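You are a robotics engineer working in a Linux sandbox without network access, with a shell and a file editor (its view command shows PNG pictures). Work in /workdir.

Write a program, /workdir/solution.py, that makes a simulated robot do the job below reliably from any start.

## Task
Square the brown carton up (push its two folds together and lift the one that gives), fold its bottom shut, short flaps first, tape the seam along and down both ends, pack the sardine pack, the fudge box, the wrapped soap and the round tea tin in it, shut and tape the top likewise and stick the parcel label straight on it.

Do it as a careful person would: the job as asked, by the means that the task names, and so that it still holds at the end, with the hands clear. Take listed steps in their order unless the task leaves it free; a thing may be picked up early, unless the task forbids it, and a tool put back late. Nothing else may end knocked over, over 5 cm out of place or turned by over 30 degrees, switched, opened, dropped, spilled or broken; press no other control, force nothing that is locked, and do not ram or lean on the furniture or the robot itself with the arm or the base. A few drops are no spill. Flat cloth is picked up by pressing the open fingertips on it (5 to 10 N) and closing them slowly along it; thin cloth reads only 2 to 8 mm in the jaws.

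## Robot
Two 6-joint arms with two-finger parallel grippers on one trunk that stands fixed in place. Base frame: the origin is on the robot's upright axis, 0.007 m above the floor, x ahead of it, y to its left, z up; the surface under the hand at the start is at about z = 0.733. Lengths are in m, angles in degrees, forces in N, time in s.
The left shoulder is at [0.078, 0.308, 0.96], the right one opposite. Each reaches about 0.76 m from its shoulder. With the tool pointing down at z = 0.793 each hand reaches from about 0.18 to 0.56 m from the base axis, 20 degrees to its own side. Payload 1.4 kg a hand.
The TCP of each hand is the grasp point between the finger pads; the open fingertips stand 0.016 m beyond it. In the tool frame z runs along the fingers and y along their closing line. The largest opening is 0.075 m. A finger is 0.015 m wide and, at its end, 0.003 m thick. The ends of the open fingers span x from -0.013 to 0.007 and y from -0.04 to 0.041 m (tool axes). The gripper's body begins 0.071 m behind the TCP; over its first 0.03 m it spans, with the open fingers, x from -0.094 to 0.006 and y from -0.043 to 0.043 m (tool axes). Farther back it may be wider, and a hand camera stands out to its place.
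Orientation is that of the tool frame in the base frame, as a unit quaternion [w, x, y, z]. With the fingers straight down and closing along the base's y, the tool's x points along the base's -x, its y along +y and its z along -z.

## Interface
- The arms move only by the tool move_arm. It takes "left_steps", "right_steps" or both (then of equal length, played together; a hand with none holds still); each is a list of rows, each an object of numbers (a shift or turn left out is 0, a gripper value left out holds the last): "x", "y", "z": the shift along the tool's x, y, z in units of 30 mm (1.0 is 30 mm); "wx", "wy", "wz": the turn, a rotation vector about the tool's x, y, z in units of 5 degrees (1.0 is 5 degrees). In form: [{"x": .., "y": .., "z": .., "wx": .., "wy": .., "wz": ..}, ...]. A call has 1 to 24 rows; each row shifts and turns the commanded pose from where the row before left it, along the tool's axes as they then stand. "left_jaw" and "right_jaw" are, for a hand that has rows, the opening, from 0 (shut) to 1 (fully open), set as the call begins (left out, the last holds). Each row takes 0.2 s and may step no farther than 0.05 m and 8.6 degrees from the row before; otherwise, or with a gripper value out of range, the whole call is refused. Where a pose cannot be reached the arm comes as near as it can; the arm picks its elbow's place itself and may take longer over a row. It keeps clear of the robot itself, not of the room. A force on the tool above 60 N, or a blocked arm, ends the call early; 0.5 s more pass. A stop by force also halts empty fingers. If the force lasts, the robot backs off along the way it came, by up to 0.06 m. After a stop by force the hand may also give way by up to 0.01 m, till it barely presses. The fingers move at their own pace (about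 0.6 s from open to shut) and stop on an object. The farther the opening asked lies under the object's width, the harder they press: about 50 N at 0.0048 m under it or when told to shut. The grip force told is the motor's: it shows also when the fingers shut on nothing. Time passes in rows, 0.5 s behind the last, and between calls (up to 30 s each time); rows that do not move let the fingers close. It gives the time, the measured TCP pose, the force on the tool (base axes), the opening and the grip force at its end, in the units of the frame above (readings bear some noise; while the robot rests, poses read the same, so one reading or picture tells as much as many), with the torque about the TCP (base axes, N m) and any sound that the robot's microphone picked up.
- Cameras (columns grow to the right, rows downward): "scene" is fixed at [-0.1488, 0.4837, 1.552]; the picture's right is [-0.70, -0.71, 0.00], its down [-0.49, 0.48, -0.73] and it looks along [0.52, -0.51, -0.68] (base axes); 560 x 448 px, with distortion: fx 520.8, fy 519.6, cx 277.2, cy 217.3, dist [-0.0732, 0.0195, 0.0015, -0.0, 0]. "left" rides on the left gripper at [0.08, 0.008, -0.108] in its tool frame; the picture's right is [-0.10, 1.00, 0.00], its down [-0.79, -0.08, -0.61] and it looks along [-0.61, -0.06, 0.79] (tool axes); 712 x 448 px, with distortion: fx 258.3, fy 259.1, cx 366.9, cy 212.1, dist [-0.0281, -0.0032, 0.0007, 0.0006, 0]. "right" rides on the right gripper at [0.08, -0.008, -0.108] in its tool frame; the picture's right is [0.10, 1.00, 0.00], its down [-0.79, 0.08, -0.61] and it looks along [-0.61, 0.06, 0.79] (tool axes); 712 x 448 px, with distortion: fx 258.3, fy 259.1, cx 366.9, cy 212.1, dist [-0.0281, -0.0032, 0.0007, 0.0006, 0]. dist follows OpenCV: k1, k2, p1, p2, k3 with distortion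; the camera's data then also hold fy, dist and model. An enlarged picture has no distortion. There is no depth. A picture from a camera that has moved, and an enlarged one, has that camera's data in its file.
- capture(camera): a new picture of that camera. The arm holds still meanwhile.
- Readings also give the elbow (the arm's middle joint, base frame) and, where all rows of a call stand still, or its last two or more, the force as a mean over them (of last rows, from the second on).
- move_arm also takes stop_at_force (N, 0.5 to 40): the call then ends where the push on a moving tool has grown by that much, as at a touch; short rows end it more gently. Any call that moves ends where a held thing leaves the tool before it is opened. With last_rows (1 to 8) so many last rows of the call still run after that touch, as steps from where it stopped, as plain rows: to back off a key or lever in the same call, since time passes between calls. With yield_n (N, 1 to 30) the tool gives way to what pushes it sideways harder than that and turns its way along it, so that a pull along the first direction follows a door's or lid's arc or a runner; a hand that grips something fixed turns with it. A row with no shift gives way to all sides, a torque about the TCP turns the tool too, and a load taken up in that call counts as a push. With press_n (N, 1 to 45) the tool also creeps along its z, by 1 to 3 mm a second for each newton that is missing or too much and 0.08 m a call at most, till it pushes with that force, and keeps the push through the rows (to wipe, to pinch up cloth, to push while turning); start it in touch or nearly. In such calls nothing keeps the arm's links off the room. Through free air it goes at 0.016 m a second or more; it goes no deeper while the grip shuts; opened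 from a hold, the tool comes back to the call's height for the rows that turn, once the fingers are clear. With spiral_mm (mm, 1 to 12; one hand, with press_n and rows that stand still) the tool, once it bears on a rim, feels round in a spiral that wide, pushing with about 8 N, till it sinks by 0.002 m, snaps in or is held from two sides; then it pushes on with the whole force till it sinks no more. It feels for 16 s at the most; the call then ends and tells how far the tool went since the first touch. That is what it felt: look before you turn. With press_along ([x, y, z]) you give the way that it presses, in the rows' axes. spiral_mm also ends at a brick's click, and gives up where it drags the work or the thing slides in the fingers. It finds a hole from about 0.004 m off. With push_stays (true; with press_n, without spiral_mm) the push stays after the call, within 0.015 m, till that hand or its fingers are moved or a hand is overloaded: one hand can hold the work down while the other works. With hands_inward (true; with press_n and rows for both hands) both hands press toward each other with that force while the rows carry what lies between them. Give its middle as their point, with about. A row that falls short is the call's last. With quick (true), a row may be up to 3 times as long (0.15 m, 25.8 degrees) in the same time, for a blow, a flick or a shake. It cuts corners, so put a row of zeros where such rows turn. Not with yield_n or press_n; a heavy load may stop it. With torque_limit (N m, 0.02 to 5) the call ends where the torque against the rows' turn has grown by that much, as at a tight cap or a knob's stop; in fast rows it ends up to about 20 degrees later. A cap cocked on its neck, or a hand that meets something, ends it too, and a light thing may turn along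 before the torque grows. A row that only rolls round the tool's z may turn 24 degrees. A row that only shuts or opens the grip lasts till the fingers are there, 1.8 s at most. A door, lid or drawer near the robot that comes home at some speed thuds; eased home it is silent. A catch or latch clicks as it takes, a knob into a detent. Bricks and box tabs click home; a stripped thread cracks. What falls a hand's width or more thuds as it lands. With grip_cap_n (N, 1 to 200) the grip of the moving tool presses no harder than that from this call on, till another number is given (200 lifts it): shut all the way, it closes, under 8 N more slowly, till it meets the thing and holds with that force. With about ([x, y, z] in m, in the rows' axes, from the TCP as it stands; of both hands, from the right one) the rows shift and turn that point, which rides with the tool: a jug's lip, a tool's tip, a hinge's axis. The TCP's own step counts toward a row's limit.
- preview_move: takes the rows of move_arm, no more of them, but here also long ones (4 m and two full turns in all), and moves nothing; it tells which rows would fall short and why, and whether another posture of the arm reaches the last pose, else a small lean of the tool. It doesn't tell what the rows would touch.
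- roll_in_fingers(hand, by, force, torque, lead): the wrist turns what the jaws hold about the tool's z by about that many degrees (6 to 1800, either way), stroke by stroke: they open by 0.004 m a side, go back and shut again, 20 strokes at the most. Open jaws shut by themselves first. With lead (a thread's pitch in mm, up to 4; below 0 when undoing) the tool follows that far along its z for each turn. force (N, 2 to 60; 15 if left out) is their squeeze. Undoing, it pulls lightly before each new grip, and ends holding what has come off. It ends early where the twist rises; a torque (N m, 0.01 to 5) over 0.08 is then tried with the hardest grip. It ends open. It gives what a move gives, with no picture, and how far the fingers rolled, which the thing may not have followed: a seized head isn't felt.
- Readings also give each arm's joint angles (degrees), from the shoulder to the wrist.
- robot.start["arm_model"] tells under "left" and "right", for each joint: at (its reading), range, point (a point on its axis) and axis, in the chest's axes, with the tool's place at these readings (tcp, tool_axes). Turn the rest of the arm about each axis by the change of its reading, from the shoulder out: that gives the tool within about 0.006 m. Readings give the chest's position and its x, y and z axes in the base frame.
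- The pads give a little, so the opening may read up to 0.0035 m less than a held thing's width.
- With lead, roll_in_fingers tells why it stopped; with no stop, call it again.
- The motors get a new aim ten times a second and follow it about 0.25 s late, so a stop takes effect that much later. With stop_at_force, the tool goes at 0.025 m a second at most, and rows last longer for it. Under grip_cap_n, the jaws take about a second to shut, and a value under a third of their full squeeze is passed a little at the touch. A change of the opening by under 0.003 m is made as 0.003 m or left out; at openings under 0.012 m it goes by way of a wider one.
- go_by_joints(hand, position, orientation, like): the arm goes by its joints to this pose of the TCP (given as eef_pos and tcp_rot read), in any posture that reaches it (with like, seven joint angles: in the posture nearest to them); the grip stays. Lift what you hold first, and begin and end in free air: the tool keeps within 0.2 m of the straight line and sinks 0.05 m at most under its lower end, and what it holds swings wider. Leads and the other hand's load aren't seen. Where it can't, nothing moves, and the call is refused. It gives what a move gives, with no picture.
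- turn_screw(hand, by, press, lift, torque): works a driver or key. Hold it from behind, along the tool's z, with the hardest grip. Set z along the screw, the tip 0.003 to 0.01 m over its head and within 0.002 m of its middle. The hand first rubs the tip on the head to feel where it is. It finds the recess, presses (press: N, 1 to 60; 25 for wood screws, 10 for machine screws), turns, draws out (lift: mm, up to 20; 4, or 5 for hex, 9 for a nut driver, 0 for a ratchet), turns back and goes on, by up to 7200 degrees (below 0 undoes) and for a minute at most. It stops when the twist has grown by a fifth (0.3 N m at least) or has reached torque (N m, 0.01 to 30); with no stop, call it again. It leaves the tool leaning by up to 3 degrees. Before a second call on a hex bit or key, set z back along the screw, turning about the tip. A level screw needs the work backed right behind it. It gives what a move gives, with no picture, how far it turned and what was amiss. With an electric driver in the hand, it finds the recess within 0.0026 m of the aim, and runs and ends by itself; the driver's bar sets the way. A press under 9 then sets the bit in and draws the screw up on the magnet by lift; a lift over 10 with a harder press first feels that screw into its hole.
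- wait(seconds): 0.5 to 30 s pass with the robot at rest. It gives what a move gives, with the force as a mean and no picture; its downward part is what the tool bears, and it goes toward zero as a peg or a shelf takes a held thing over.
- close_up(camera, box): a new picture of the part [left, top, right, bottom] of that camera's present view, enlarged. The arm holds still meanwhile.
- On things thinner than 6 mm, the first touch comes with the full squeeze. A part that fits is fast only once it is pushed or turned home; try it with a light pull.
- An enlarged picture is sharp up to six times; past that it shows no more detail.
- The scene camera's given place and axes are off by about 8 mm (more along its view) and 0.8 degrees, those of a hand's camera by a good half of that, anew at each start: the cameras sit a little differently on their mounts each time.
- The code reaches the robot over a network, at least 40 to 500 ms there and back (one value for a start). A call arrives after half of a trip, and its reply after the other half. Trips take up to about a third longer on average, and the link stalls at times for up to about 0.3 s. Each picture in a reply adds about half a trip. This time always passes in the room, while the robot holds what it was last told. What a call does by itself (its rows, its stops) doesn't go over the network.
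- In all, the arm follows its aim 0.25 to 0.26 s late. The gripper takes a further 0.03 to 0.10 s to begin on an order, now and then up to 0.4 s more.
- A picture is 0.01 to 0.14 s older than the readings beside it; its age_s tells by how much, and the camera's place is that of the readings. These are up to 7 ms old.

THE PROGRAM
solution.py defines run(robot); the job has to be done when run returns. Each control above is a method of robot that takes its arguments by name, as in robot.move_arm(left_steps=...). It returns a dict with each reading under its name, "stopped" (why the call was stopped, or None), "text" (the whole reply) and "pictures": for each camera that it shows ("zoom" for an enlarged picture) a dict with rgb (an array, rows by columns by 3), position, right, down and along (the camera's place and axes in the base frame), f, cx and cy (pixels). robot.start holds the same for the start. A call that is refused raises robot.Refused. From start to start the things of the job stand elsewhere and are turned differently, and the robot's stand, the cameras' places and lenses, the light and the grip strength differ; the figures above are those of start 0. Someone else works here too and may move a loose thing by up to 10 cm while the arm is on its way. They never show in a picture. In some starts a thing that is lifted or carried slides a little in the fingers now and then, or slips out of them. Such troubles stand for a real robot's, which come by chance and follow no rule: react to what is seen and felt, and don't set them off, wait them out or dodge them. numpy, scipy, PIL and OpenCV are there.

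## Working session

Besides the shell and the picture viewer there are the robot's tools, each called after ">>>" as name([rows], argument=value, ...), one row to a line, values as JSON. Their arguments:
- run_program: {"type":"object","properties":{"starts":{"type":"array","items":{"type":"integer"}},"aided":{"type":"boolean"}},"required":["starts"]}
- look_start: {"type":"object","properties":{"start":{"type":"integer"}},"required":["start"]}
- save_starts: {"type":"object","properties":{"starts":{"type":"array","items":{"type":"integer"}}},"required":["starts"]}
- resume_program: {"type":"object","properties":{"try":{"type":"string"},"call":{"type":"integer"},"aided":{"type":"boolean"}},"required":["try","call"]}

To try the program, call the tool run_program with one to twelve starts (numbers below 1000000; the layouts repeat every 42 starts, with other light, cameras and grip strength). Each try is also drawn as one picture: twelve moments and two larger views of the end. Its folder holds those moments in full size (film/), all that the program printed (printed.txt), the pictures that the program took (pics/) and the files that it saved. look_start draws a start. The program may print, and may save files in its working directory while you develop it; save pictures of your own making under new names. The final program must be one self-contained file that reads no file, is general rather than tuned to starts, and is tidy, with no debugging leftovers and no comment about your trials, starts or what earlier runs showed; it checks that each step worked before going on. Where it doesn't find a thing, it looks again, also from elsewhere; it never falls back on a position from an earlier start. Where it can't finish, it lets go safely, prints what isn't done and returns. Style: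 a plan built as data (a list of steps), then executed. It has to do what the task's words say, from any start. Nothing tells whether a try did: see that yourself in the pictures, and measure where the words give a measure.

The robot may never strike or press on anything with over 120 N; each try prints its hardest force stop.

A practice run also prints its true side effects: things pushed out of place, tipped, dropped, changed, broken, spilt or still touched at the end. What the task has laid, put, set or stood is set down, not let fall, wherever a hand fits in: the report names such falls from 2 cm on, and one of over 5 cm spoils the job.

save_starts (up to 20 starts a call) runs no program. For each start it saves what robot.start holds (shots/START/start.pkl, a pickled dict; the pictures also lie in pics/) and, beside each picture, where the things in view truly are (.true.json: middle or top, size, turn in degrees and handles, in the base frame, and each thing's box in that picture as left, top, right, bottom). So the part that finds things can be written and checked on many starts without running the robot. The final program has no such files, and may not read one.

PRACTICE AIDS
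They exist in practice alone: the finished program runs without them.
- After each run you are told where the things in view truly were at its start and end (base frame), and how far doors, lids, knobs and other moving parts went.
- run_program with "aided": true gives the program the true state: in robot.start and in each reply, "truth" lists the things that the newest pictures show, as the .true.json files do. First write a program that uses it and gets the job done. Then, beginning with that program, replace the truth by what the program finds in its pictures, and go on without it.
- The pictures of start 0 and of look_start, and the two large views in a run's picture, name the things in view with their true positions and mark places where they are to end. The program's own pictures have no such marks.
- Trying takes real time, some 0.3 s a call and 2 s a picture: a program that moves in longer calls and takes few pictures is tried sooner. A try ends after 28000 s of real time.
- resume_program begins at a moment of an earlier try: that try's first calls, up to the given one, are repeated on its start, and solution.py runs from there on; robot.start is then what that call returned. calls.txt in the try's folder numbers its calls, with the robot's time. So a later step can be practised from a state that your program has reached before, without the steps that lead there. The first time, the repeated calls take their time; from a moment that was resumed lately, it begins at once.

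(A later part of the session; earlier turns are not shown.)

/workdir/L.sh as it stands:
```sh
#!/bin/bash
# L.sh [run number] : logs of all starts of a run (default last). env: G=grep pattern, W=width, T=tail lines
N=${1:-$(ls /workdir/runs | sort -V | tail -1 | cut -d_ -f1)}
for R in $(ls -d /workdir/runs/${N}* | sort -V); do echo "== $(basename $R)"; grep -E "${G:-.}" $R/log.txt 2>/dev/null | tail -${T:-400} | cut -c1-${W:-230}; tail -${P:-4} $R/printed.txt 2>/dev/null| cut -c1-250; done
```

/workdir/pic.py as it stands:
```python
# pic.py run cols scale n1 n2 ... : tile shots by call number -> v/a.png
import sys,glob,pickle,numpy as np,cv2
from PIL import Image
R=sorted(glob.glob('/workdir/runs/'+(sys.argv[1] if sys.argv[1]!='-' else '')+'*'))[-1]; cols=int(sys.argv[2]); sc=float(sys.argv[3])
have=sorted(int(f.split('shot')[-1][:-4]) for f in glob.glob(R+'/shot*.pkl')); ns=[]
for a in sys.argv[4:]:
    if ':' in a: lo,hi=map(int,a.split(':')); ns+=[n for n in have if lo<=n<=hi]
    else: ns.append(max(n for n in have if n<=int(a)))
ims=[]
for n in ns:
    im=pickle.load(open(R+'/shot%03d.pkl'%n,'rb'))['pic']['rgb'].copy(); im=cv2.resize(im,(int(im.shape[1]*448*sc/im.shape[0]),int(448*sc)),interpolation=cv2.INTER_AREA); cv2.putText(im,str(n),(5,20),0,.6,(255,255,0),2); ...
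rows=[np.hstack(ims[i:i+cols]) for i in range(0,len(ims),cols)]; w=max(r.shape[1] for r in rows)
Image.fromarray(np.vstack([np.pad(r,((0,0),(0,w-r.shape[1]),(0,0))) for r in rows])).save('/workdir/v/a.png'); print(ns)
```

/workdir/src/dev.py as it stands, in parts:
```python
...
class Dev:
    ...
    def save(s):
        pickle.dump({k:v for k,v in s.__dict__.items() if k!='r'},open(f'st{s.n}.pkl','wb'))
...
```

>>> resume_program(try="062_start3", call=275, aided=true)

```text
start 3: the program ran to its end; ended at 498 s after 45 calls; force stops 0; side effects: gift fudge broken; gift gun is still touched; picture: runs/063_start3/film.png
truly, at the start (base frame, m): brown carton middle [0.308, -0.283, 0.743], turned -82.0 degrees; sardine pack middle [0.36, 0.131, 0.754], turned 136.0 degrees; brown carton inside top [0.264, -0.289, 0.83], turned -82.0 degrees; fudge box middle [0.373, -0.08, 0.759], turned -121.0 degrees; wrapped soap middle [0.287, -0.016, 0.755], turned 72.0 degrees; round tea tin middle [0.508, 0.089, 0.76], turned -80.0 degrees; parcel label middle [0.537, -0.078, 0.816], turned -112.0 degrees; brown carton left bottom flap middle [0.214, -0.26, 0.75], turned to 0.0 degrees (shut 90.0, open 0.0); brown carton front bottom flap middle [0.215, -0.295, 0.743], turned to 0.0 degrees (shut 90.0, open 0.0); brown carton left wall middle [0.303, -0.248, 0.75], turned to 2.0 degrees (shut 90.0, open 0.0); brown carton back bottom flap middle [0.238, -0.464, 0.753], turned to 0.0 degrees (shut 90.0, open 0.0); brown carton left top flap middle [0.392, -0.236, 0.75], turned to 0.0 degrees (shut 90.0, open 0.0); brown carton back wall middle [0.331, -0.451, 0.753], turned to 178.0 degrees (shut 90.0, open 0.0); brown carton front top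 flap middle [0.401, -0.27, 0.743], turned to 0.0 degrees (shut 90.0, open 0.0); brown carton right bottom flap middle [0.247, -0.498, 0.746], turned to -0.0 degrees (shut 90.0, open 0.0); brown carton right wall middle [0.336, -0.486, 0.746], turned to 2.0 degrees (shut 90.0, open 0.0)
truly, at the end (base frame, m): brown carton middle [0.319, -0.359, 0.878], turned -23.0 degrees; sardine pack middle [0.36, 0.131, 0.754], turned 136.0 degrees; fudge box middle [0.348, 0.049, 0.759], turned -44.0 degrees; wrapped soap middle [0.277, -0.002, 0.755], turned 135.0 degrees; round tea tin middle [0.508, 0.089, 0.76], turned -80.0 degrees; parcel label middle [0.537, -0.078, 0.816], turned -112.0 degrees; blue tape gun middle [0.346, -0.728, 0.831], turned 10.0 degrees; brown carton back bottom flap middle [0.393, -0.205, 0.971], turned to 3.7 degrees (shut 90.0, open 0.0); brown carton back wall middle [0.394, -0.202, 0.878], turned to 92.3 degrees (shut 90.0, open 0.0); brown carton left bottom flap middle [0.283, -0.251, 0.925], turned to 89.1 degrees (shut 90.0, open 0.0); letter scale middle [0.677, -0.845, 0.756], turned -107.0 degrees; brown carton left wall middle [0.244, -0.232, 0.878], turned to 87.7 degrees (shut 90.0, open 0.0); brown carton front top flap middle [0.319, -0.358, 0.784], turned to 1.4 degrees (shut 90.0, open 0.0); brown carton back top flap middle [0.394, -0.201, 0.784], turned to -1.2 degrees (shut 90.0, open 0.0); label feeder middle [0.561, -0.087, 0.779], turned -112.0 degrees; brown carton front bottom flap middle [0.33, -0.332, 0.96], turned to 41.9 degrees (shut 90.0, open 0.0)
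truly, parts that move: brown carton left bottom flap turns from 90 (shut) to 0 (open) degrees: 0 at the start, -0.8 to 149.5 on the way, 89.1 at the end; brown carton front bottom flap turns from 90 (shut) to 0 (open) degrees: 0 at the start, -2.5 to 87.8 on the way, 41.9 at the end; brown carton left wall turns from 90 (shut) to 0 (open) degrees: 2 at the start, 2 to 89.7 on the way, 87.7 at the end; brown carton back bottom flap turns from 90 (shut) to 0 (open) degrees: 0 at the start, -2.4 to 18.6 on the way, 3.7 at the end; brown carton left top flap turns from 90 (shut) to 0 (open) degrees: 0 at the start, 0 to 1.4 on the way, 1.3 at the end; brown carton back wall turns from 90 (shut) to 0 (open) degrees: 178 at the start, 90.3 to 178 on the way, 92.3 at the end; brown carton front top flap turns from 90 (shut) to 0 (open) degrees: 0 at the start, 0 to 5.3 on the way, 1.4 at the end; brown carton right bottom flap turns from 90 (shut) to 0 (open) degrees: -0 at the start, -1.5 to 159.8 on the way, 90.1 at the end
```

```bash
cd /workdir; cat l.sh; ./l.sh 063; ls runs/063_start3
```

```text
#!/bin/bash
W=${W:-200} /workdir/L.sh $1 | sed 's/ top \[-*0 -*0 -*0 -*0\]//; s/ bot \[-*0 -*0 -*0 -*0\]//; s/ pitch -*0//; s/-0\b\([^.]\)/0\1/g; s/   */ /g'
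== 063_start3
275 begin 05:52:26 (/workdir/runs/062_start3/ck0275.pkl 1.7)
278 seen carton 0.82/0.82 561 [391 -202 133] yaw 117 roll -180 c 88 top [1 0 0 0] bot [97 -2 98 -1] ERR [0 -2 -3] -0.6 [0 0 0 0 0 0 -1 0 0]
278 long ((back bottom) (front bottom)) ((l 0.5) (r 0.6))
286 ((17 17) 7 (([0 0 9] [-6 -3 -2]) ([2 -3 1] [5 1 0]))) TRUE [387 -202 136] yaw 119 roll -180 c 88 top [1 1 0 0] bot [88 12 90 20]
289 ((54 54) 7.38 (([-18 -10 -3] [-5 -5 -7]) ([6 3 10] [4 1 -1]))) TRUE [376 -209 136] yaw 119 roll 180 c 88 top [1 -2 0 5] bot [89 19 90 66]
294 ((91 91) 8.35 (([-3 -3 15] [0 -3 -3]) ([5 2 4] [0 1 -4]))) TRUE [352 -267 136] yaw 151 roll -180 c 88 top [1 -1 0 1] bot [89 1 90 42]
302 seen carton 0.74/0.74 480 [352 -281 135] yaw 156 roll 180 c 88 top [2 -2 0 1] bot [93 73 94 44] ERR [-1 -2 -1] -0.5 [0 1 0 0 0 4 69 4 2]
302 STEP 7 fold_long | sim 472 wall 112 cpu 4
302 pick tape gun ((right 2.64 margin 6 lack [0 0] q [-72 67 -51 62 17 99]))
308 seen tape gun 0.72/0.72 154 [519 -817 28] 9 ERR [0 -4 0] -0.4 []
313 gripped 22 22 58
317 held tape gun 0.557 128 [-3 -1 -2] [0 -2 0] (ERR [-1 -3 3] roller [0 -4 0])
320 seen carton 0.72/0.72 282 [352 -281 136] yaw 156 roll -180 c 88 top [2 -2 1 1] bot [90 70 94 43] ERR [-1 -2 0] -0.3 [0 1 -1 1 0 1 66 3 2]
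320 tape ((right 132 margin -46 lack [0 0 0 0 0 0 0 0 0 0 2.6 3.2 3.2 2.8 2.8 2.5] q [-23 63 -76 117 68 -90]) (l 2) (l 0.2))
320 FAILED tape the right hand lacks reach or room
calls.txt
ck0302.pkl
film
film.png
log.txt
o278_001_carton.jpg
o302_002_carton.jpg
o308_003_tapegun.jpg
o317_004_tapegun.jpg
o320_005_carton.jpg
pics
printed.txt
shot276.pkl
shot277.pkl
shot278.pkl
shot286.pkl
shot289.pkl
shot294.pkl
shot300.pkl
shot301.pkl
shot302.pkl
shot307.pkl
shot308.pkl
shot315.pkl
shot316.pkl
shot317.pkl
shot318.pkl
shot319.pkl
shot320.pkl
solution.py
```

```bash
cd /workdir; cat p/former.py
```

```text
from mover import *

# ---------------------------------------------------------------- forming the carton

# The ways in which the four edges of the shut fingers run from their tip.
FINGER_EDGES = grid((0, -1), (-0.29, 0.29), [-1])
PINCH, CARTON_WEIGHT = 0.05, 1.4

# The corner's angle when the newly opened carton is let go, and that to which it is bent to stay square.
SPRUNG, OVERSQUARE = 62, 131

# Where both arms reach all round the flat carton and the standing one: x, y and the heading of its length.
OPENING_SPOT, WORK_SPOT = np.array([0.43, -0.24, 80]), np.array([0.41, -0.195, 118])


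def off_spot(poses):
    yaw = np.degrees(np.arctan2(poses[..., 1, 0], poses[..., 0, 0]))
    return (((poses[..., :2, 3] - WORK_SPOT[:2]) / 0.045) ** 2).sum(-1) + np.minimum((wrap(yaw - WORK_SPOT[2], 180) / 9) ** 2, 4)


def sheared(carton, corner, share=0.5):
    """The carton with another corner angle; it stays in place this share of the way from its front wall to its back wall."""
    other = bent(carton, {"corner": corner})
    shift = carton_plates(carton)["back"].pose[:3, 3] - carton_plates(other)["back"].pose[:3, 3]
    return other._replace(pose=pose(share * shift) @ other.pose)


def tipped(carton):
    """The lying carton, with its bottom end raised."""
    edge = apply(carton.pose, [0, -(WIDTH + CARD) / 2, HEIGHT / 2 + FLAP])
    return carton._replace(pose=pose(edge, rot(carton.pose[:3, 0], 25)) @ pose(-edge) @ carton.pose)


def slant(turns, outward):
    """By how many degrees the shut fingers' foremost edge leans outward from upright."""
    edges = turns @ FINGER_EDGES.T
    return np.degrees(np.arctan2(outward @ edges, Z @ edges)).min(-1)


def tip_on(point, turns, *normals):
    """Tool poses whose shut fingertips touch, at the point, the faces with these normals."""
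    return tip_at(point + sum((np.abs(n @ turns) @ [0.008, 0.003, 0])[..., None] * n for n in normals), turns)


class Former(Mover):
    """Squares the carton, turns it over and folds its flaps."""

    def fold_pushes(self, carton, angles, but=()):
        """For both hands: the ways of their tips at the two folds, from above the table through these corner angles.

        The tips' edge lies level and bears on the crease itself, where a push opens the carton most easily."""
        G, choices, others = ground(carton.pose, self.table), [], [None] * (len(angles) + 2)
        skew, tilt, roll, along = grid(range(-75, 76, 10), range(15, 56, 5), (90, -90), (0, -0.018, 0.018, -0.033, 0.033)).T
        for side in SIDES:
            out = SIGN[side] * G[:3, 0]
            turns = rot(Z, heading(-out) + skew) @ rot(Y, 180 - tilt) @ rot(Z, roll)
            creases = [[-0.12, 0, 0.004] - rot(Y, a) @ X * (0.17 if a < 80 else 0.145) if side == "right" else [0.12, 0, 0.0035] for a in angles]
            poses = [tip_on(apply(G, crease + along[:, None] * Y - 0.0015 * Z), turns, out) for crease in creases]
            poses = [pose(0.02 * out + 0.04 * Z) @ poses[0], pose(0.009 * out) @ poses[0]] + poses
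            stages = [Stage(P, 0, self.solids("carton", *but), moved(pose(-0.012 * out), shape("carton", bent(carton, {"corner": a}))), other=q)
                      for P, a, q in zip(poses, [2, 2, *angles], others)]
            Q = self.arms[side].inverse(poses[2])[0]
            stages.append(Stage(pose(0.02 * Z) @ self.arms[side].forward(Q + self.give(side, Q, -30 * out)), 0, ()))
            prefer = (along / 0.04) ** 2 + (skew / 60) ** 2 + ((tilt - 38) / (22 if side == "right" else 14)) ** 2 + np.maximum(0, 1 - slant(turns, out) / 8) ** 2
            choices.append(self.choose(side, stages, prefer))
            others = self.arms[side].inverse(choices[-1].poses)[0]
        return choices

    def feel_table(self, choices):
        """Ease the tips onto the table under their second poses. Gives their poses, corrected by the heights felt."""
        goals = {c.side: tip_on(np.r_[apply(c.poses[1], TIP)[:2], self.table], c.poses[1][:3, :3], Z) for c in choices}
        self.creep({side: pose(0.012 * Z) @ goal for side, goal in goals.items()}, tries=1, speed=0.07)
        self.move(goals, GENTLY, push={side: -4 * Z for side in goals})
        log("   table felt", [(mm(self.lag(side)), self.effort(side).round()) for side in goals])  #D
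        return {c.side: pose(-np.clip(self.lag(c.side)[2] - 0.001, -0.008, 0.008) * Z) @ c.poses for c in choices}

    def opening_cost(self, carton):
        """How hard the flat carton is to open and take where it lies, were the goods out of the way."""
        left, right = self.fold_pushes(carton, (2, 25, 60, 88), GOODS)
        tube, others = bent(carton, {"corner": 90}), [self.arms["right"].inverse(right.poses[-2])[0]] * 2
        return max(left.cost, right.cost, self.pinch_for("left", ("back", "bottom"), [tube, tipped(tube)], others, (0, -12, -24)).cost)

    def nudge_plan(self, carton, trouble):
        """The push on an edge that brings the flat carton nearest to where it is easily opened, if any does."""
        G, slab = ground(carton.pose, self.table) @ pose(-0.085 * X), np.array([0.206, 0.1355, 0.004])
        edge, along, aside, length = grid((0, 90, 180, 270), np.linspace(-0.88, 0.88, 7), (-11, 0, 11), (0.03, 0.06, 0.095)).T
        normals = rot(Z, edge) @ X
        points, ways = (normals + along[:, None] * np.cross(Z, normals)) * slab * [1, 1, 0], -rot(Z, edge + aside) @ X
        lever = np.cross(points, ways)[:, 2]
        twist = np.c_[ways, np.outer(lever / 0.12 ** 2, Z)] * (length / (1 + (lever / 0.12) ** 2))[:, None]
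        places = [G @ nudge(share * twist) for share in (0, 0.25, 0.5, 0.75, 1)]
        fixed, hands = self.solids("carton", *GOODS), [Solid(pose([0.245 * s, 0, 0.045]), (0.03, 0.02, 0.02)) for s in (1, -1)]

        def badness(P):
            yaw = np.degrees(np.arctan2(P[:, 1, 0], P[:, 0, 0]))
            return (((np.c_[P[:, :2, 3], yaw] - OPENING_SPOT) / [0.07, 0.12, 16]) ** 2).sum(1) + self.crowding(P, hands, fixed, 0.03, 9) / 5

        def squeeze(P):
            return self.crowding(P, [Solid(pose(0.01 * Z), slab)], self.solids("carton"), 0.015, 0.06)

        loss = badness(places[-1]) - badness(G[None]) + np.maximum(0, np.max([squeeze(P) for P in places[2::2]], 0) - squeeze(G[None])) + 3 * length

        def plan(n):
            out, choices = G[:3, :3] @ normals[n], []
            poses = [tip_on(apply(P[n], points[n] + 0.002 * Z), ANY_TURN, out, Z) for P in places]
            poses = [pose(0.014 * out + 0.045 * Z) @ poses[0], pose(0.012 * out) @ poses[0]] + poses
            for side in SIDES:
                J = self.arms[side].jacobian(self.arms[side].inverse(poses[4])[0], TIP)
                sinking = (J[:, 2] * (-out @ J) / STIFFNESS).sum(1) / (J[:, 2] ** 2 / STIFFNESS).sum(1)
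                prefer = np.maximum(0, sinking) ** 2 + np.minimum(0, slant(ANY_TURN, out) / 25) ** 2 + 2 + 2 * ANY_TURN[:, 2, 2]
                choices.append(self.choose(side, [Stage(P, 0, self.solids("carton")) for P in poses], prefer))
            choice = cheapest(choices)
            after = carton._replace(pose=places[-1][n] @ inv(G) @ carton.pose)
            return (choice.cost + min(self.opening_cost(after), 6)) / 3 if choice.cost < FAIR else 99, (choice, out, after)

        cost, made = cheapest_of(loss, plan, 60)
        log("   nudge", badness(G[None]), cost, made[0].side, made[0].cost, mm(made[2].pose[:2, 3]), heading(made[2].pose[:3, 0]))  #D
        return made if cost < min(trouble, 6) / 3 + 0.5 * (trouble > FAIR) else None

    def lay_handy(self, attempt):
        """Push the flat carton by its edges to where both hands can get at it, and move the goods that are in the way."""
        standing = resting(bent(self.carton, {"corner": 90})._replace(pose=self.carton.pose @ turn(X, 90)), self.table)
        places, cost = self.work_spots([standing], but=GOODS)
        work = Solid(places[cost.argmin()] @ standing.pose, (LENGTH / 2 + 0.065, WIDTH / 2 + 0.04, 0.3))
        self.make_room(work, Solid(ground(self.carton.pose, self.table) @ pose(-0.085 * X), (0.3, 0.1, 0.3)))
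        for pushes in range(9):
            trouble = self.opening_cost(self.watch())
            log("   opening cost", trouble)  #D
            plan = pushes < 8 and trouble > (1.8 if pushes else 2.5) and self.nudge_plan(self.carton, trouble)
            if not plan:
                break
            choice, out, after = plan
            self.make_way(choice)
            self.come_to([choice])
            way = self.feel_table([choice])[choice.side]
            for goal in way[1:]:
                self.creep({choice.side: goal}, 0.002, 2, 5, {choice.side: [out, np.cross(Z, out)]}, speed=0.05)
                log("     push", mm(self.point(choice.side)[2] - self.table), mm(self.lag(choice.side)), self.effort(choice.side).round())  #D
                if np.linalg.norm(self.effort(choice.side)) > 9:
                    break
            self.move({choice.side: pose(0.01 * out + 0.05 * Z) @ self.hand(choice.side)})
            self.things["carton"] = after
            self.step_back(choice.side)
        G, hand = ground(self.carton.pose, self.table), np.vstack(hand_parts(0))
        low = carry(inv(G) @ self.fold_pushes(self.carton, (2, 88), GOODS)[0].poses[1], hand)
        low = low[low[:, 2] - hand[:, 3] < 0.06]
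        if self.fold_pushes(self.carton, (2, 88))[0].cost > 2:
            self.make_room(Solid(G @ pose((low.min(0) + low.max(0)) / 2), np.ptp(low, axis=0) / 2 + [0.04, 0.04, 0.3]), work)

    def raise_walls(self, carton, attempt):
        """Push the carton's folds together, and lift the right one till the walls stand upright. The right hand stays on it."""
        corner = angle(carton, "corner") if angle(carton, "corner") > 6 else 2
        angles = [corner] + [a for a in (12, 25, 40, 60, 75, 88, 100, 88) if a > corner + 5 or a > 80]
        choices = self.fold_pushes(carton, angles)
        log("   folds", why(*choices))  #D
        self.come_to(choices)
        self.check_still(carton, 0.006)
        left_up, right_up, most = ((0.001, 0.001, 23), (0.001, -0.001, 25), (0.001, 0.003, 25), (0.002, -0.003, 28))[attempt % 4]
        ways = {side: pose(up * Z) @ way for (side, way), up in zip(self.feel_table(choices).items(), (left_up, right_up))}
        span = unit((apply(ways["left"][2], TIP) - apply(ways["right"][2], TIP)) * [1, 1, 0])
        self.creep({side: way[1] for side, way in ways.items()}, 0.0015, speed=0.06)
        self.creep({side: pose(-0.002 * SIGN[side] * span) @ way[2] for side, way in ways.items()}, 0.002, 2, 4, dict.fromkeys(SIDES, [X, Y]), speed=GENTLY)
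        forces = np.interp(angles, (12, 25, 40, 75, 90), (most if corner < 12 else 16, 15, 10, 5, 1.5))
        for n, force in [(2, 3), (2, 0.4 * forces[0]), *enumerate(forces, 2)]:
            a = math.radians(angles[n - 2])
            push = {"left": -force * math.cos(a) * span - min(2, 0.4 * force) * Z, "right": force * (math.cos(a) * span - math.sin(a) * Z)}
            self.move({side: way[n] for side, way in ways.items()}, 0.07 if n > 2 else GENTLY, 3 * (n == 2), push=push)
            apart = np.linalg.norm(self.point("left") - self.point("right")) + 0.0007 * np.linalg.norm(self.effort("right")) - 0.008
            peek("truth", (n, force, mm(apart), [(mm(apply(inv(ground(carton.pose, self.table)), self.point(k))), self.effort(k).round()) for k in SIDES])) if force == 3 or n in (7, 9, 10) else None  #D
            self.things["carton"] = bent(carton, {"corner": angles[n - 2]})
            if apart > 0.406 if a > 0.6 else apart < abs(0.24 + 0.17 * np.exp(1j * a)) - 0.014:
                self.move({side: way[n:1:-1] for side, way in ways.items()}, 0.07, push={side: 0.2 * push[side] for side in SIDES})
                self.move({side: way[1::-1] for side, way in ways.items()}, 0.07)
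                raise Failed("the carton did not open")
            if angles[n - 2] > 95:
                self.wait(8)
        self.move({"left": pose([0.012 * span + 0.001 * Z, 0.028 * span + 0.006 * Z, 0.028 * span + 0.05 * Z]) @ ways["left"][2]}, 0.05)

    def pinch_for(self, side, hinge, cartons, others=(), skews=(0,)):
        """The best way for a hand to pinch a flap and take the carton through these states. It may come in askew to the flap."""
        lean, flip, off, skew = grid(range(-70, 71, 10), (0, 180), np.linspace(-1, 1, 7), skews).T
        plates = [carton_plates(carton) for carton in cartons]
        flaps = [P.pop(hinge) for P in plates]
        at, turns = np.outer(off * (flaps[0].half[0] - 0.035), X) + (FLAP / 2 - 0.018) * Z, rot(Y, 180 + lean) @ rot(Z, flip)
        entry, held, out = pose(at, rot(X, skew) @ turns), pose(at, turns), pose(0.055 * Z - 0.015 * turns[:, :, 2])
        solids, rests = self.solids("carton"), [list(P.values()) for P in plates]
        stages = [Stage(flaps[0].pose @ out @ entry, PINCH, solids + rests[0] + flaps[:1]), Stage(flaps[0].pose @ entry, PINCH, solids, rests[0])]
        stages += [Stage(flap.pose @ held, CARD, solids, rest) for flap, rest in zip(flaps[1:], rests[1:])]
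        stages.append(Stage(flaps[-1].pose @ out @ held, PINCH, solids + rests[-1]))
        stages[:len(others)] = [stage._replace(other=q) for stage, q in zip(stages, others)]
        return self.choose(side, stages, 0.5 * off ** 2 + (lean / 80) ** 2 + (skew / 30) ** 2)

    def work_spots(self, cartons, yaws=range(108, 131, 4), step=0.02, but=()):
        """Moves for the standing carton in these states, and what each costs for lack of room and of reach."""
        steps, B = grid(np.arange(-4, 5) * step, np.arange(-4, 5) * step, yaws), sheared(cartons[0], 90).pose
        turns = wrap(steps[:, 2] - heading(B[:3, 0]), 180)
        places = pose(np.c_[WORK_SPOT[:2] + steps[:, :2], 0 * turns], rot(Z, turns)) @ pose(-B[:3, 3] * [1, 1, 0])
        places = np.concatenate([pose()[None], places])
        return places, np.max([self.crowding(places, shape("carton", c), self.solids("carton", *but), 0.045, 0.03) for c in cartons], 0) + off_spot(places @ B) * (0.02 / step) ** 2

    def pinch(self, carton, choices):
        self.come_to(choices, (PINCH, PINCH))
        self.check_still(carton)
        self.creep({c.side: c.poses[1] for c in choices}, 0.004, 2, 5)
        for c in choices:
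            if not 0.0012 < self.grip(c.side, 0) < 0.0065:
                raise Failed("the jaws missed the flap")

    def take_through(self, cartons, choices, numbers):
        """Take the pinched carton through those of its states."""
        for n in numbers:
            self.things["carton"], landing = cartons[n], n == len(cartons) - 1
            for c in choices:
                middle = apply(inv(c.poses[n + 1]), sheared(cartons[n], 90).pose[:3, 3]) if len(choices) == 1 else TIP
                self.load[c.side] = Load(weight=0 if landing else CARTON_WEIGHT / len(choices), middle=middle)
            self.move({c.side: c.poses[n + 1] for c in choices}, 0.035 if landing else 0.1)
            self.shoot("scene")  #D
            peek("truth", (mm(cartons[n].pose[:3, 3] - self.table * Z), cartons[n].form[0], [(mm(self.opening(c.side)), mm(self.lag(c.side))) for c in choices]))  #D
            if min(self.opening(c.side) for c in choices) < 0.001:
                raise Failed("the flap slipped out of the jaws")

    def let_go(self, choices):
        for c in choices:
            self.grip(c.side, PINCH)
        self.move({c.side: c.poses[-1] for c in choices})
        self.step_back(*[c.side for c in choices])

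    def open_up(self, attempt):
        """Open the flat carton. While the right hand holds it so, the left one takes a bottom flap and stands it on its top flaps."""
        if attempt:
            self.find_carton()
        if abs(self.watch().pose[2, 2]) > 0.7:
            return
        self.raise_walls(self.carton, attempt)
        self.step_back("left")
        carton = self.watch(*[bent(self.carton, {"corner": a}) for a in (90, 60, 30)], free=["left"])
        if angle(carton, "corner") < 70:
            raise Failed("the carton sank back")
        B = carton.pose
        standing = resting(carton._replace(pose=B @ turn(X, 90)), self.table)
        places, cost = self.work_spots([sheared(standing, SPRUNG, 1)], range(58, 150, 15), 0.04)

        def plan(n):
            way = [resting(carton._replace(pose=P), self.table + 0.05) for P in blend(tipped(carton).pose, places[n] @ standing.pose, np.array([0.3, 0.65, 1]))]
            way = [sheared(c, a, 1) for c, a in zip(way, (70, 65, SPRUNG))]
            cartons = [carton, sheared(tipped(carton), 76, 1), *way, resting(way[-1], self.table)]
            choice = self.pinch_for("left", ("back", "bottom"), cartons, [self.joints("right")] * 2, (0, -12, -24))
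            return choice.cost + sum(self.crowding(pose()[None], shape("carton", c), self.solids("carton"), 0.02, 1)[0] for c in way[:2]), (cartons, [choice])

        cost, (cartons, choices) = cheapest_of(cost + np.random.default_rng(attempt).uniform(0, 0.7, len(cost)), plan, 60)
        log("   stand", cost, why(*choices), mm(cartons[-1].pose[:2, 3]), heading(cartons[-1].pose[:3, 0]))  #D
        self.pinch(carton, choices)
        self.move({"right": pose(0.04 * Z - 0.02 * B[:3, 0]) @ self.hand("right")})
        self.lookout("right", cartons[-1].pose[:3, 3], 0.48, 0.34)
        self.take_through(cartons, choices, range(1, 6))
        self.let_go(choices)
        self.watch(*[sheared(self.carton, a, 1) for a in (SPRUNG, 50, 85)])

    def set_handy(self, attempt):
        """Move the standing carton by a flap to where the hands can best work on it."""
        carton = self.watch()
        places, cost = self.work_spots([carton])
        if cost[0] > cost.min() + 0.8 + 0.5 * attempt:
            goal, end = places[cost.argmin()] @ carton.pose, "top" if carton.pose[2, 2] > 0 else "bottom"
            cartons = [carton._replace(pose=P) for P in (carton.pose, *pose(0.015 * Z) @ blend(carton.pose, goal, np.array([0, 1])), goal)]
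            choices = [cheapest(self.pinch_for(side, (wall, end), cartons) for wall in WALLS for side in SIDES)]
            self.pinch(carton, choices)
            self.take_through(cartons, choices, (1, 2, 3))
            self.let_go(choices)
            if gap(self.watch().pose, goal)[0] > 0.025:
                raise Failed("the carton is not where it was put")

    def square(self, attempt):
        """With a flap in each hand, lean the walls the other way till the creases yield, and set the carton down square."""
        carton = self.watch()
        states = [sheared(carton, a) for a in (90, OVERSQUARE, 90)]
        places, cost = self.work_spots(states[:2])

        def plan(n):
            cartons = [carton, carton] + [c._replace(pose=places[n] @ c.pose) for c in states + states[:1]]
            cartons[1:-1], found = [resting(c, self.table + 0.015) for c in cartons[1:-1]], []
            for first in LONG:
                left = self.pinch_for("left", (first, "bottom"), cartons)
                for second in set(WALLS) - {first} if left.cost < DOABLE else ["left"]:
                    right = self.pinch_for("right", (second, "bottom"), cartons, self.arms["left"].inverse(left.poses)[0])
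                    found.append((left.cost + right.cost + 1.5 * (second in SHORT), (cartons, (first, second), [left, right])))
            return cheapest(found)

        cost, (cartons, walls, choices) = cheapest_of(cost + np.random.default_rng(attempt).uniform(0, 0.5, len(cost)), plan, 4)
        log("   true", walls, why(*choices), mm(cartons[-1].pose[:2, 3]), heading(cartons[-1].pose[:3, 0]))  #D
        self.pinch(carton, choices)
        self.take_through(cartons, choices, (1, 2, 3))
        self.wait(15)
        self.take_through(cartons, choices, (4, 5))
        aim = 90
        for _ in range(4):
            skew = angle(self.watch(cartons[-1], free=()), "corner") - 90
            if abs(skew) < 1.2:
                break
            aim -= skew
            planned, wanted = carton_plates(cartons[-1]), carton_plates(sheared(cartons[-1], aim))
            self.move({c.side: wanted[wall].pose @ inv(planned[wall].pose) @ c.poses[-2] for c, wall in zip(choices, walls)}, GENTLY)
        self.let_go(choices)
        if abs(angle(self.watch(), "corner") - 90) > 2.5:
            raise Failed("the carton did not stay square")
```

```bash
cd /workdir; python3 pic.py 063_start3 3 0.9 286 289 294; python3 -c "
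from PIL import Image
a=Image.open('v/a.png'); b=Image.open('runs/063_start3/o302_002_carton.jpg'); print(a.size,b.size)
b=b.resize((a.size[0],int(b.size[1]*a.size[0]/b.size[0])))
c=Image.new('RGB',(a.size[0],a.size[1]+b.size[1])); c.paste(a,(0,0)); c.paste(b,(0,a.size[1])); c.save('v/a.png')"
```

```text
[286, 289, 294]
(1521, 403) (1984, 448)
```

View /workdir/v/a.png

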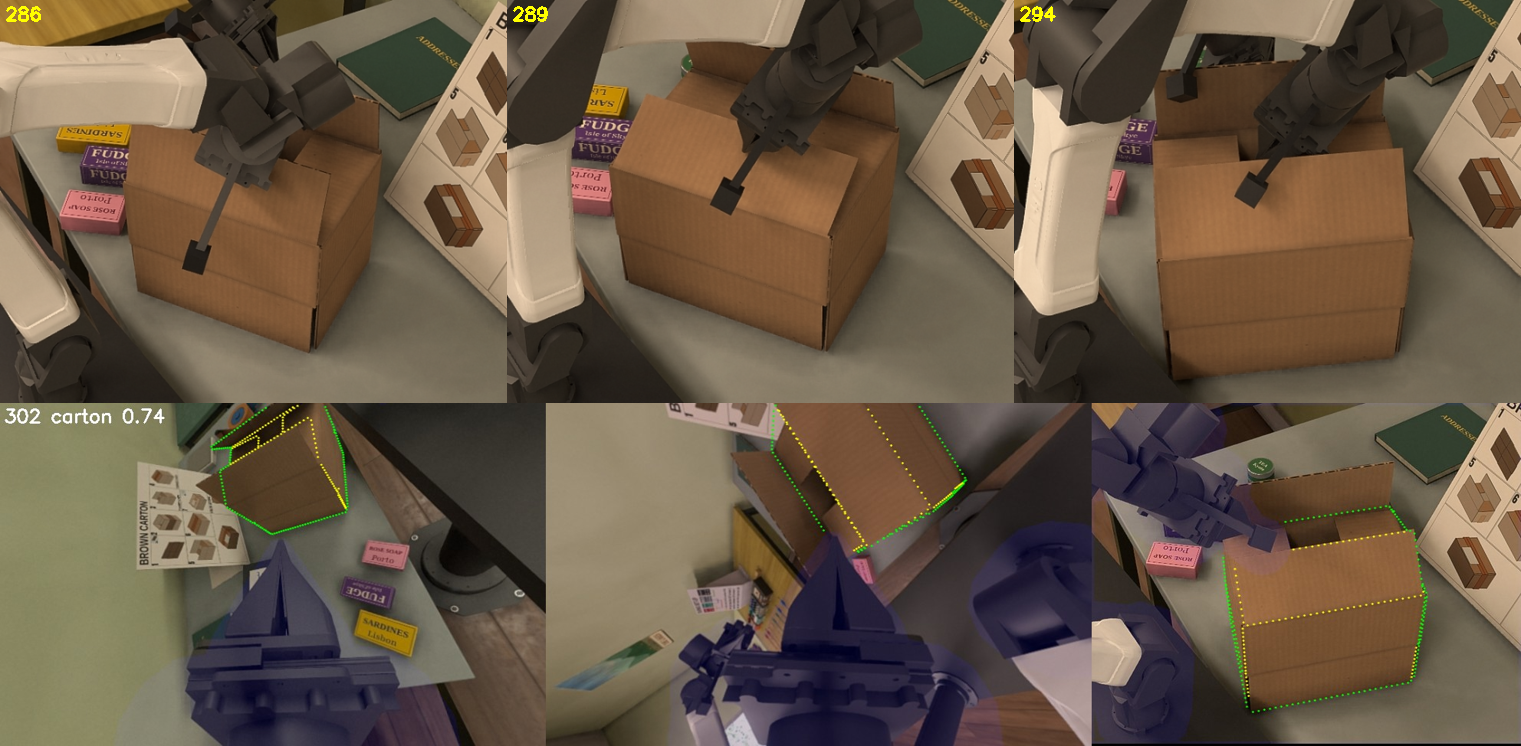

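```bash
cd /workdir; T=30 ./l.sh 062; python3 - <<'E'
import pickle,glob
for r in ('062_start3','063_start3'):
  for f in sorted(glob.glob(f'runs/{r}/shot*.pkl'))[-22:]:
    d=pickle.load(open(f,'rb')); T=d['T']
    print(r,f[-7:-4],[(k[:7],T[k]['now'],T[k]['n']) for k in ('left bottom flap','back bottom flap','right bottom flap','front bottom flap','left wall') if k in T])
E
```

```text
== 062_start3
201 begin 05:45:25 (/workdir/runs/060_start3/ck0201.pkl 2.2)
204 seen carton 0.82/0.82 493 [390 -216 134] yaw 115 roll 180 pitch 1 c 90 top [2 0 0 1] bot [-1 0 -2 1] ERR [0 -1 -2] -0.7 [0 0 0 0 0 -1 0 0 1]
204 crease ((right 2.68 margin 13 lack [0 0 0 0 0.7 0 0] q [36 5 -9 75 -4 10]))
210 seen carton 0.82/0.82 534 [390 -215 134] yaw 116 roll 180 c 90 top [2 -1 -1 1] bot [0 -2 -3 2] ERR [0 0 -2] -0.2 [0 0 -1 -1 0 0 -1 -1 2]
217 ([-1 3 -2] [1 1 0]) TRUE [392 -214 136] yaw 119 roll 180 c 87 top [1 0 0 1] bot [55 0 -1 0]
224 seen carton 0.82/0.82 489 [394 -205 134] yaw 119 roll 180 pitch 1 c 87 top [2 0 -1 0] bot [31 -1 -2 2] ERR [1 0 -2] -0.7 [0 1 0 -1 -1 0 0 0 2]
224 crease ((right 3.85 margin 19 lack [0 0 0.1 0.8 0.9 0.5 0] q [-12 9 -11 69 20 -33]))
229 seen carton 0.80/0.80 492 [393 -206 136] yaw 119 roll 180 c 87 top [3 0 0 0] bot [32 -1 -2 2] ERR [0 -1 0] -0.5 [0 1 0 0 0 2 0 -1 2]
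236 ([-2 -1 -1] [0 0 0]) TRUE [388 -201 136] yaw 120 roll 180 c 86 top [1 0 0 0] bot [30 -1 56 0]
243 seen carton 0.81/0.81 588 [392 -208 133] yaw 119 roll 180 pitch 1 c 86 top [2 0 -1 -1] bot [31 -2 30 2] ERR [2 -1 -3] -0.7 [0 1 0 -1 -1 1 -1 -1 2]
243 STEP 5 crease_short | sim 393 wall 60 cpu 3
246 seen carton 0.81/0.81 587 [393 -208 133] yaw 119 roll 180 pitch 1 c 86 top [2 0 -1 -1] bot [31 -2 30 2] ERR [2 -1 -3] -0.7 [0 1 0 -1 -1 1 -1 -1 2]
246 short ((left 3.58 margin 15 lack [0 0 0 0 0 0 0 0.1 0.3 0.4 0.9] q [-50 23 -23 52 -16 0]) (r 1.3))
253 seen carton 0.85/0.85 511 [391 -209 135] yaw 119 roll 180 c 86 top [1 -1 0 0] bot [31 -2 31 0] ERR [0 -2 -1] -0.5 [0 0 -2 0 0 1 0 0 1]
258 ((62 61) (([3 -4 -2] [1 -3 -5]) ([0 3 -1] [-1 3 -4]))) TRUE [391 -209 136] yaw 120 roll 180 c 86 top [1 0 0 0] bot [60 -2 59 -2]
261 ((92 92) (([2 -5 5] [0 0 -4]) ([1 6 0] [0 1 -5]))) TRUE [393 -212 136] yaw 120 roll 180 c 88 top [1 0 0 0] bot [102 -2 95 -2]
264 ((123 122) (([7 -9 17] [-1 2 -1]) ([-1 9 -2] [1 -1 -5]))) TRUE [394 -209 136] yaw 119 roll 180 c 87 top [1 0 0 0] bot [145 -2 130 -2]
269 ((153 153) (([2 0 -2] [-1 4 -2]) ([-2 2 2] [1 -2 -2]))) TRUE [394 -209 136] yaw 120 roll 180 c 87 top [1 0 0 0] bot [147 -1 158 -2]
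275 seen carton 0.82/0.82 564 [391 -202 133] yaw 117 roll -180 c 88 top [1 0 0 0] bot [97 -2 97 -1] ERR [0 -2 -3] -0.6 [0 0 -1 0 0 0 -1 0 0]
275 STEP 6 fold_short | sim 430 wall 92 cpu 5
278 seen carton 0.82/0.82 560 [391 -202 133] yaw 117 roll -180 c 88 top [1 1 0 0] bot [97 -2 97 -1] ERR [0 -1 -3] -0.6 [0 0 0 0 0 0 -1 0 0]
278 long ((back bottom) (front bottom)) ((l 0.4) (r 0.6))
285 ((16 17) (([-7 -2 9] [-5 -2 -1]) ([6 -1 4] [4 2 0]))) TRUE [391 -201 136] yaw 118 roll 180 c 88 top [1 1 0 0] bot [95 9 95 12]
288 ((52 52) (([-31 -15 -2] [-6 -4 -4]) ([27 4 4] [7 3 -4]))) TRUE [401 -196 136] yaw 119 roll -180 c 88 top [1 2 0 0] bot [95 34 93 24]
293 ((88 88) (([-7 0 0] [-5 -3 -6]) ([21 -2 -2] [7 3 -10]))) TRUE [407 -193 135] yaw 119 roll -180 c 88 top [1 5 0 -4] bot [93 90 93 81]
299 seen carton 0.83/0.83 572 [424 -183 133] yaw 124 roll -179 pitch 1 c 88 top [2 0 0 0] bot [88 48 89 36] ERR [0 -1 -3] -0.5 [0 1 -5 0 0 -1 2 0 -1]
299 FAILED fold_long the long flaps sprang back too far
062_start3 244 [('left bo', 30.4, 244), ('back bo', -1.5, 244), ('right b', 30.9, 244), ('front b', -0.3, 244), ('left wa', 85.6, 244)]
062_start3 245 [('left bo', 30.4, 245), ('back bo', -1.5, 245), ('right b', 30.9, 245), ('front b', -0.3, 245), ('left wa', 85.6, 245)]
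062_start3 246 [('left bo', 30.4, 246), ('back bo', -1.5, 246), ('right b', 30.9, 246), ('front b', -0.3, 246), ('left wa', 85.6, 246)]
062_start3 251 [('left bo', 30.4, 251), ('back bo', -1.5, 251), ('right b', 30.9, 251), ('front b', -0.3, 251), ('left wa', 85.6, 251)]
062_start3 252 [('left bo', 30.4, 252), ('back bo', -1.5, 252), ('right b', 30.9, 252), ('front b', -0.3, 252), ('left wa', 85.6, 252)]
062_start3 253 [('left bo', 30.4, 253), ('back bo', -1.5, 253), ('right b', 30.9, 253), ('front b', -0.3, 253), ('left wa', 85.6, 253)]
062_start3 258 [('left bo', 59.5, 258), ('back bo', -2.4, 258), ('right b', 58.7, 258), ('front b', -2.5, 258), ('left wa', 86.1, 258)]
062_start3 261 [('left bo', 102.5, 261), ('back bo', -1.5, 261), ('right b', 95.1, 261), ('front b', -1.5, 261), ('left wa', 87.8, 261)]
062_start3 264 [('left bo', 144.9, 264), ('back bo', -1.5, 264), ('right b', 130.0, 264), ('front b', -1.5, 264), ('left wa', 87.4, 264)]
062_start3 269 [('left bo', 147.4, 269), ('back bo', -1.4, 269), ('right b', 158.1, 269), ('front b', -1.5, 269), ('left wa', 87.2, 269)]
062_start3 273 [('left bo', 96.3, 273), ('back bo', -1.4, 273), ('right b', 97.5, 273), ('front b', -1.4, 273), ('left wa', 87.7, 273)]
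062_start3 274 [('left bo', 96.3, 274), ('back bo', -1.4, 274), ('right b', 97.5, 274), ('front b', -1.4, 274), ('left wa', 87.7, 274)]
062_start3 275 [('left bo', 96.3, 275), ('back bo', -1.4, 275), ('right b', 97.5, 275), ('front b', -1.4, 275), ('left wa', 87.7, 275)]
062_start3 276 [('left bo', 96.3, 276), ('back bo', -1.4, 276), ('right b', 97.5, 276), ('front b', -1.4, 276), ('left wa', 87.7, 276)]
062_start3 277 [('left bo', 96.3, 277), ('back bo', -1.4, 277), ('right b', 97.5, 277), ('front b', -1.4, 277), ('left wa', 87.7, 277)]
062_start3 278 [('left bo', 96.3, 278), ('back bo', -1.4, 278), ('right b', 97.5, 278), ('front b', -1.4, 278), ('left wa', 87.7, 278)]
062_start3 285 [('left bo', 94.8, 285), ('back bo', 8.9, 285), ('right b', 95.1, 285), ('front b', 12.1, 285), ('left wa', 87.7, 285)]
062_start3 288 [('left bo', 94.7, 288), ('back bo', 33.8, 288), ('right b', 92.7, 288), ('front b', 24.2, 288), ('left wa', 87.7, 288)]
062_start3 293 [('left bo', 93.4, 293), ('back bo', 90.3, 293), ('right b', 92.7, 293), ('front b', 80.8, 293), ('left wa', 87.7, 293)]
062_start3 297 [('left bo', 88.5, 297), ('back bo', 46.9, 297), ('right b', 89.9, 297), ('front b', 37.1, 297), ('left wa', 87.9, 297)]
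062_start3 298 [('left bo', 88.5, 298), ('back bo', 46.9, 298), ('right b', 89.9, 298), ('front b', 37.1, 298), ('left wa', 87.9, 298)]
062_start3 299 [('left bo', 88.5, 299), ('back bo', 46.9, 299), ('right b', 89.9, 299), ('front b', 37.1, 299), ('left wa', 87.9, 299)]
063_start3 276 [('left bo', 96.3, 276), ('back bo', -1.4, 276), ('right b', 97.5, 276), ('front b', -1.4, 276), ('left wa', 87.7, 276)]
063_start3 277 [('left bo', 96.3, 277), ('back bo', -1.4, 277), ('right b', 97.5, 277), ('front b', -1.4, 277), ('left wa', 87.7, 277)]
063_start3 278 [('left bo', 96.3, 278), ('back bo', -1.4, 278), ('right b', 97.5, 278), ('front b', -1.4, 278), ('left wa', 87.7, 278)]
063_start3 286 [('left bo', 88.2, 286), ('back bo', 12.5, 286), ('right b', 90.4, 286), ('front b', 19.5, 286), ('left wa', 87.7, 286)]
063_start3 289 [('left bo', 89.2, 289), ('back bo', 18.6, 289), ('right b', 90.1, 289), ('front b', 66.5, 289), ('left wa', 87.7, 289)]
063_start3 294 [('left bo', 89.2, 294), ('back bo', 0.9, 294), ('right b', 90.1, 294), ('front b', 42.0, 294), ('left wa', 87.7, 294)]
063_start3 300 [('left bo', 89.1, 300), ('back bo', 3.7, 300), ('right b', 90.1, 300), ('front b', 41.9, 300), ('left wa', 87.7, 300)]
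063_start3 301 [('left bo', 89.1, 301), ('back bo', 3.7, 301), ('right b', 90.1, 301), ('front b', 41.9, 301), ('left wa', 87.7, 301)]
063_start3 302 [('left bo', 89.1, 302), ('back bo', 3.7, 302), ('right b', 90.1, 302), ('front b', 41.9, 302), ('left wa', 87.7, 302)]
063_start3 307 [('left bo', 89.1, 307), ('back bo', 3.7, 307), ('right b', 90.1, 303), ('front b', 41.9, 307), ('left wa', 87.7, 307)]
063_start3 308 [('left bo', 89.1, 308), ('back bo', 3.7, 308), ('right b', 90.1, 308), ('front b', 41.9, 308), ('left wa', 87.7, 308)]
063_start3 315 [('left bo', 89.1, 315), ('back bo', 3.7, 315), ('right b', 90.1, 313), ('front b', 41.9, 315), ('left wa', 87.7, 315)]
063_start3 316 [('left bo', 89.1, 316), ('back bo', 3.7, 316), ('right b', 90.1, 313), ('front b', 41.9, 316), ('left wa', 87.7, 316)]
063_start3 317 [('left bo', 89.1, 317), ('back bo', 3.7, 317), ('right b', 90.1, 313), ('front b', 41.9, 317), ('left wa', 87.7, 317)]
063_start3 318 [('left bo', 89.1, 318), ('back bo', 3.7, 318), ('right b', 90.1, 313), ('front b', 41.9, 318), ('left wa', 87.7, 318)]
063_start3 319 [('left bo', 89.1, 319), ('back bo', 3.7, 319), ('right b', 90.1, 313), ('front b', 41.9, 319), ('left wa', 87.7, 319)]
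063_start3 320 [('left bo', 89.1, 320), ('back bo', 3.7, 320), ('right b', 90.1, 313), ('front b', 41.9, 319), ('left wa', 87.7, 320)]
```

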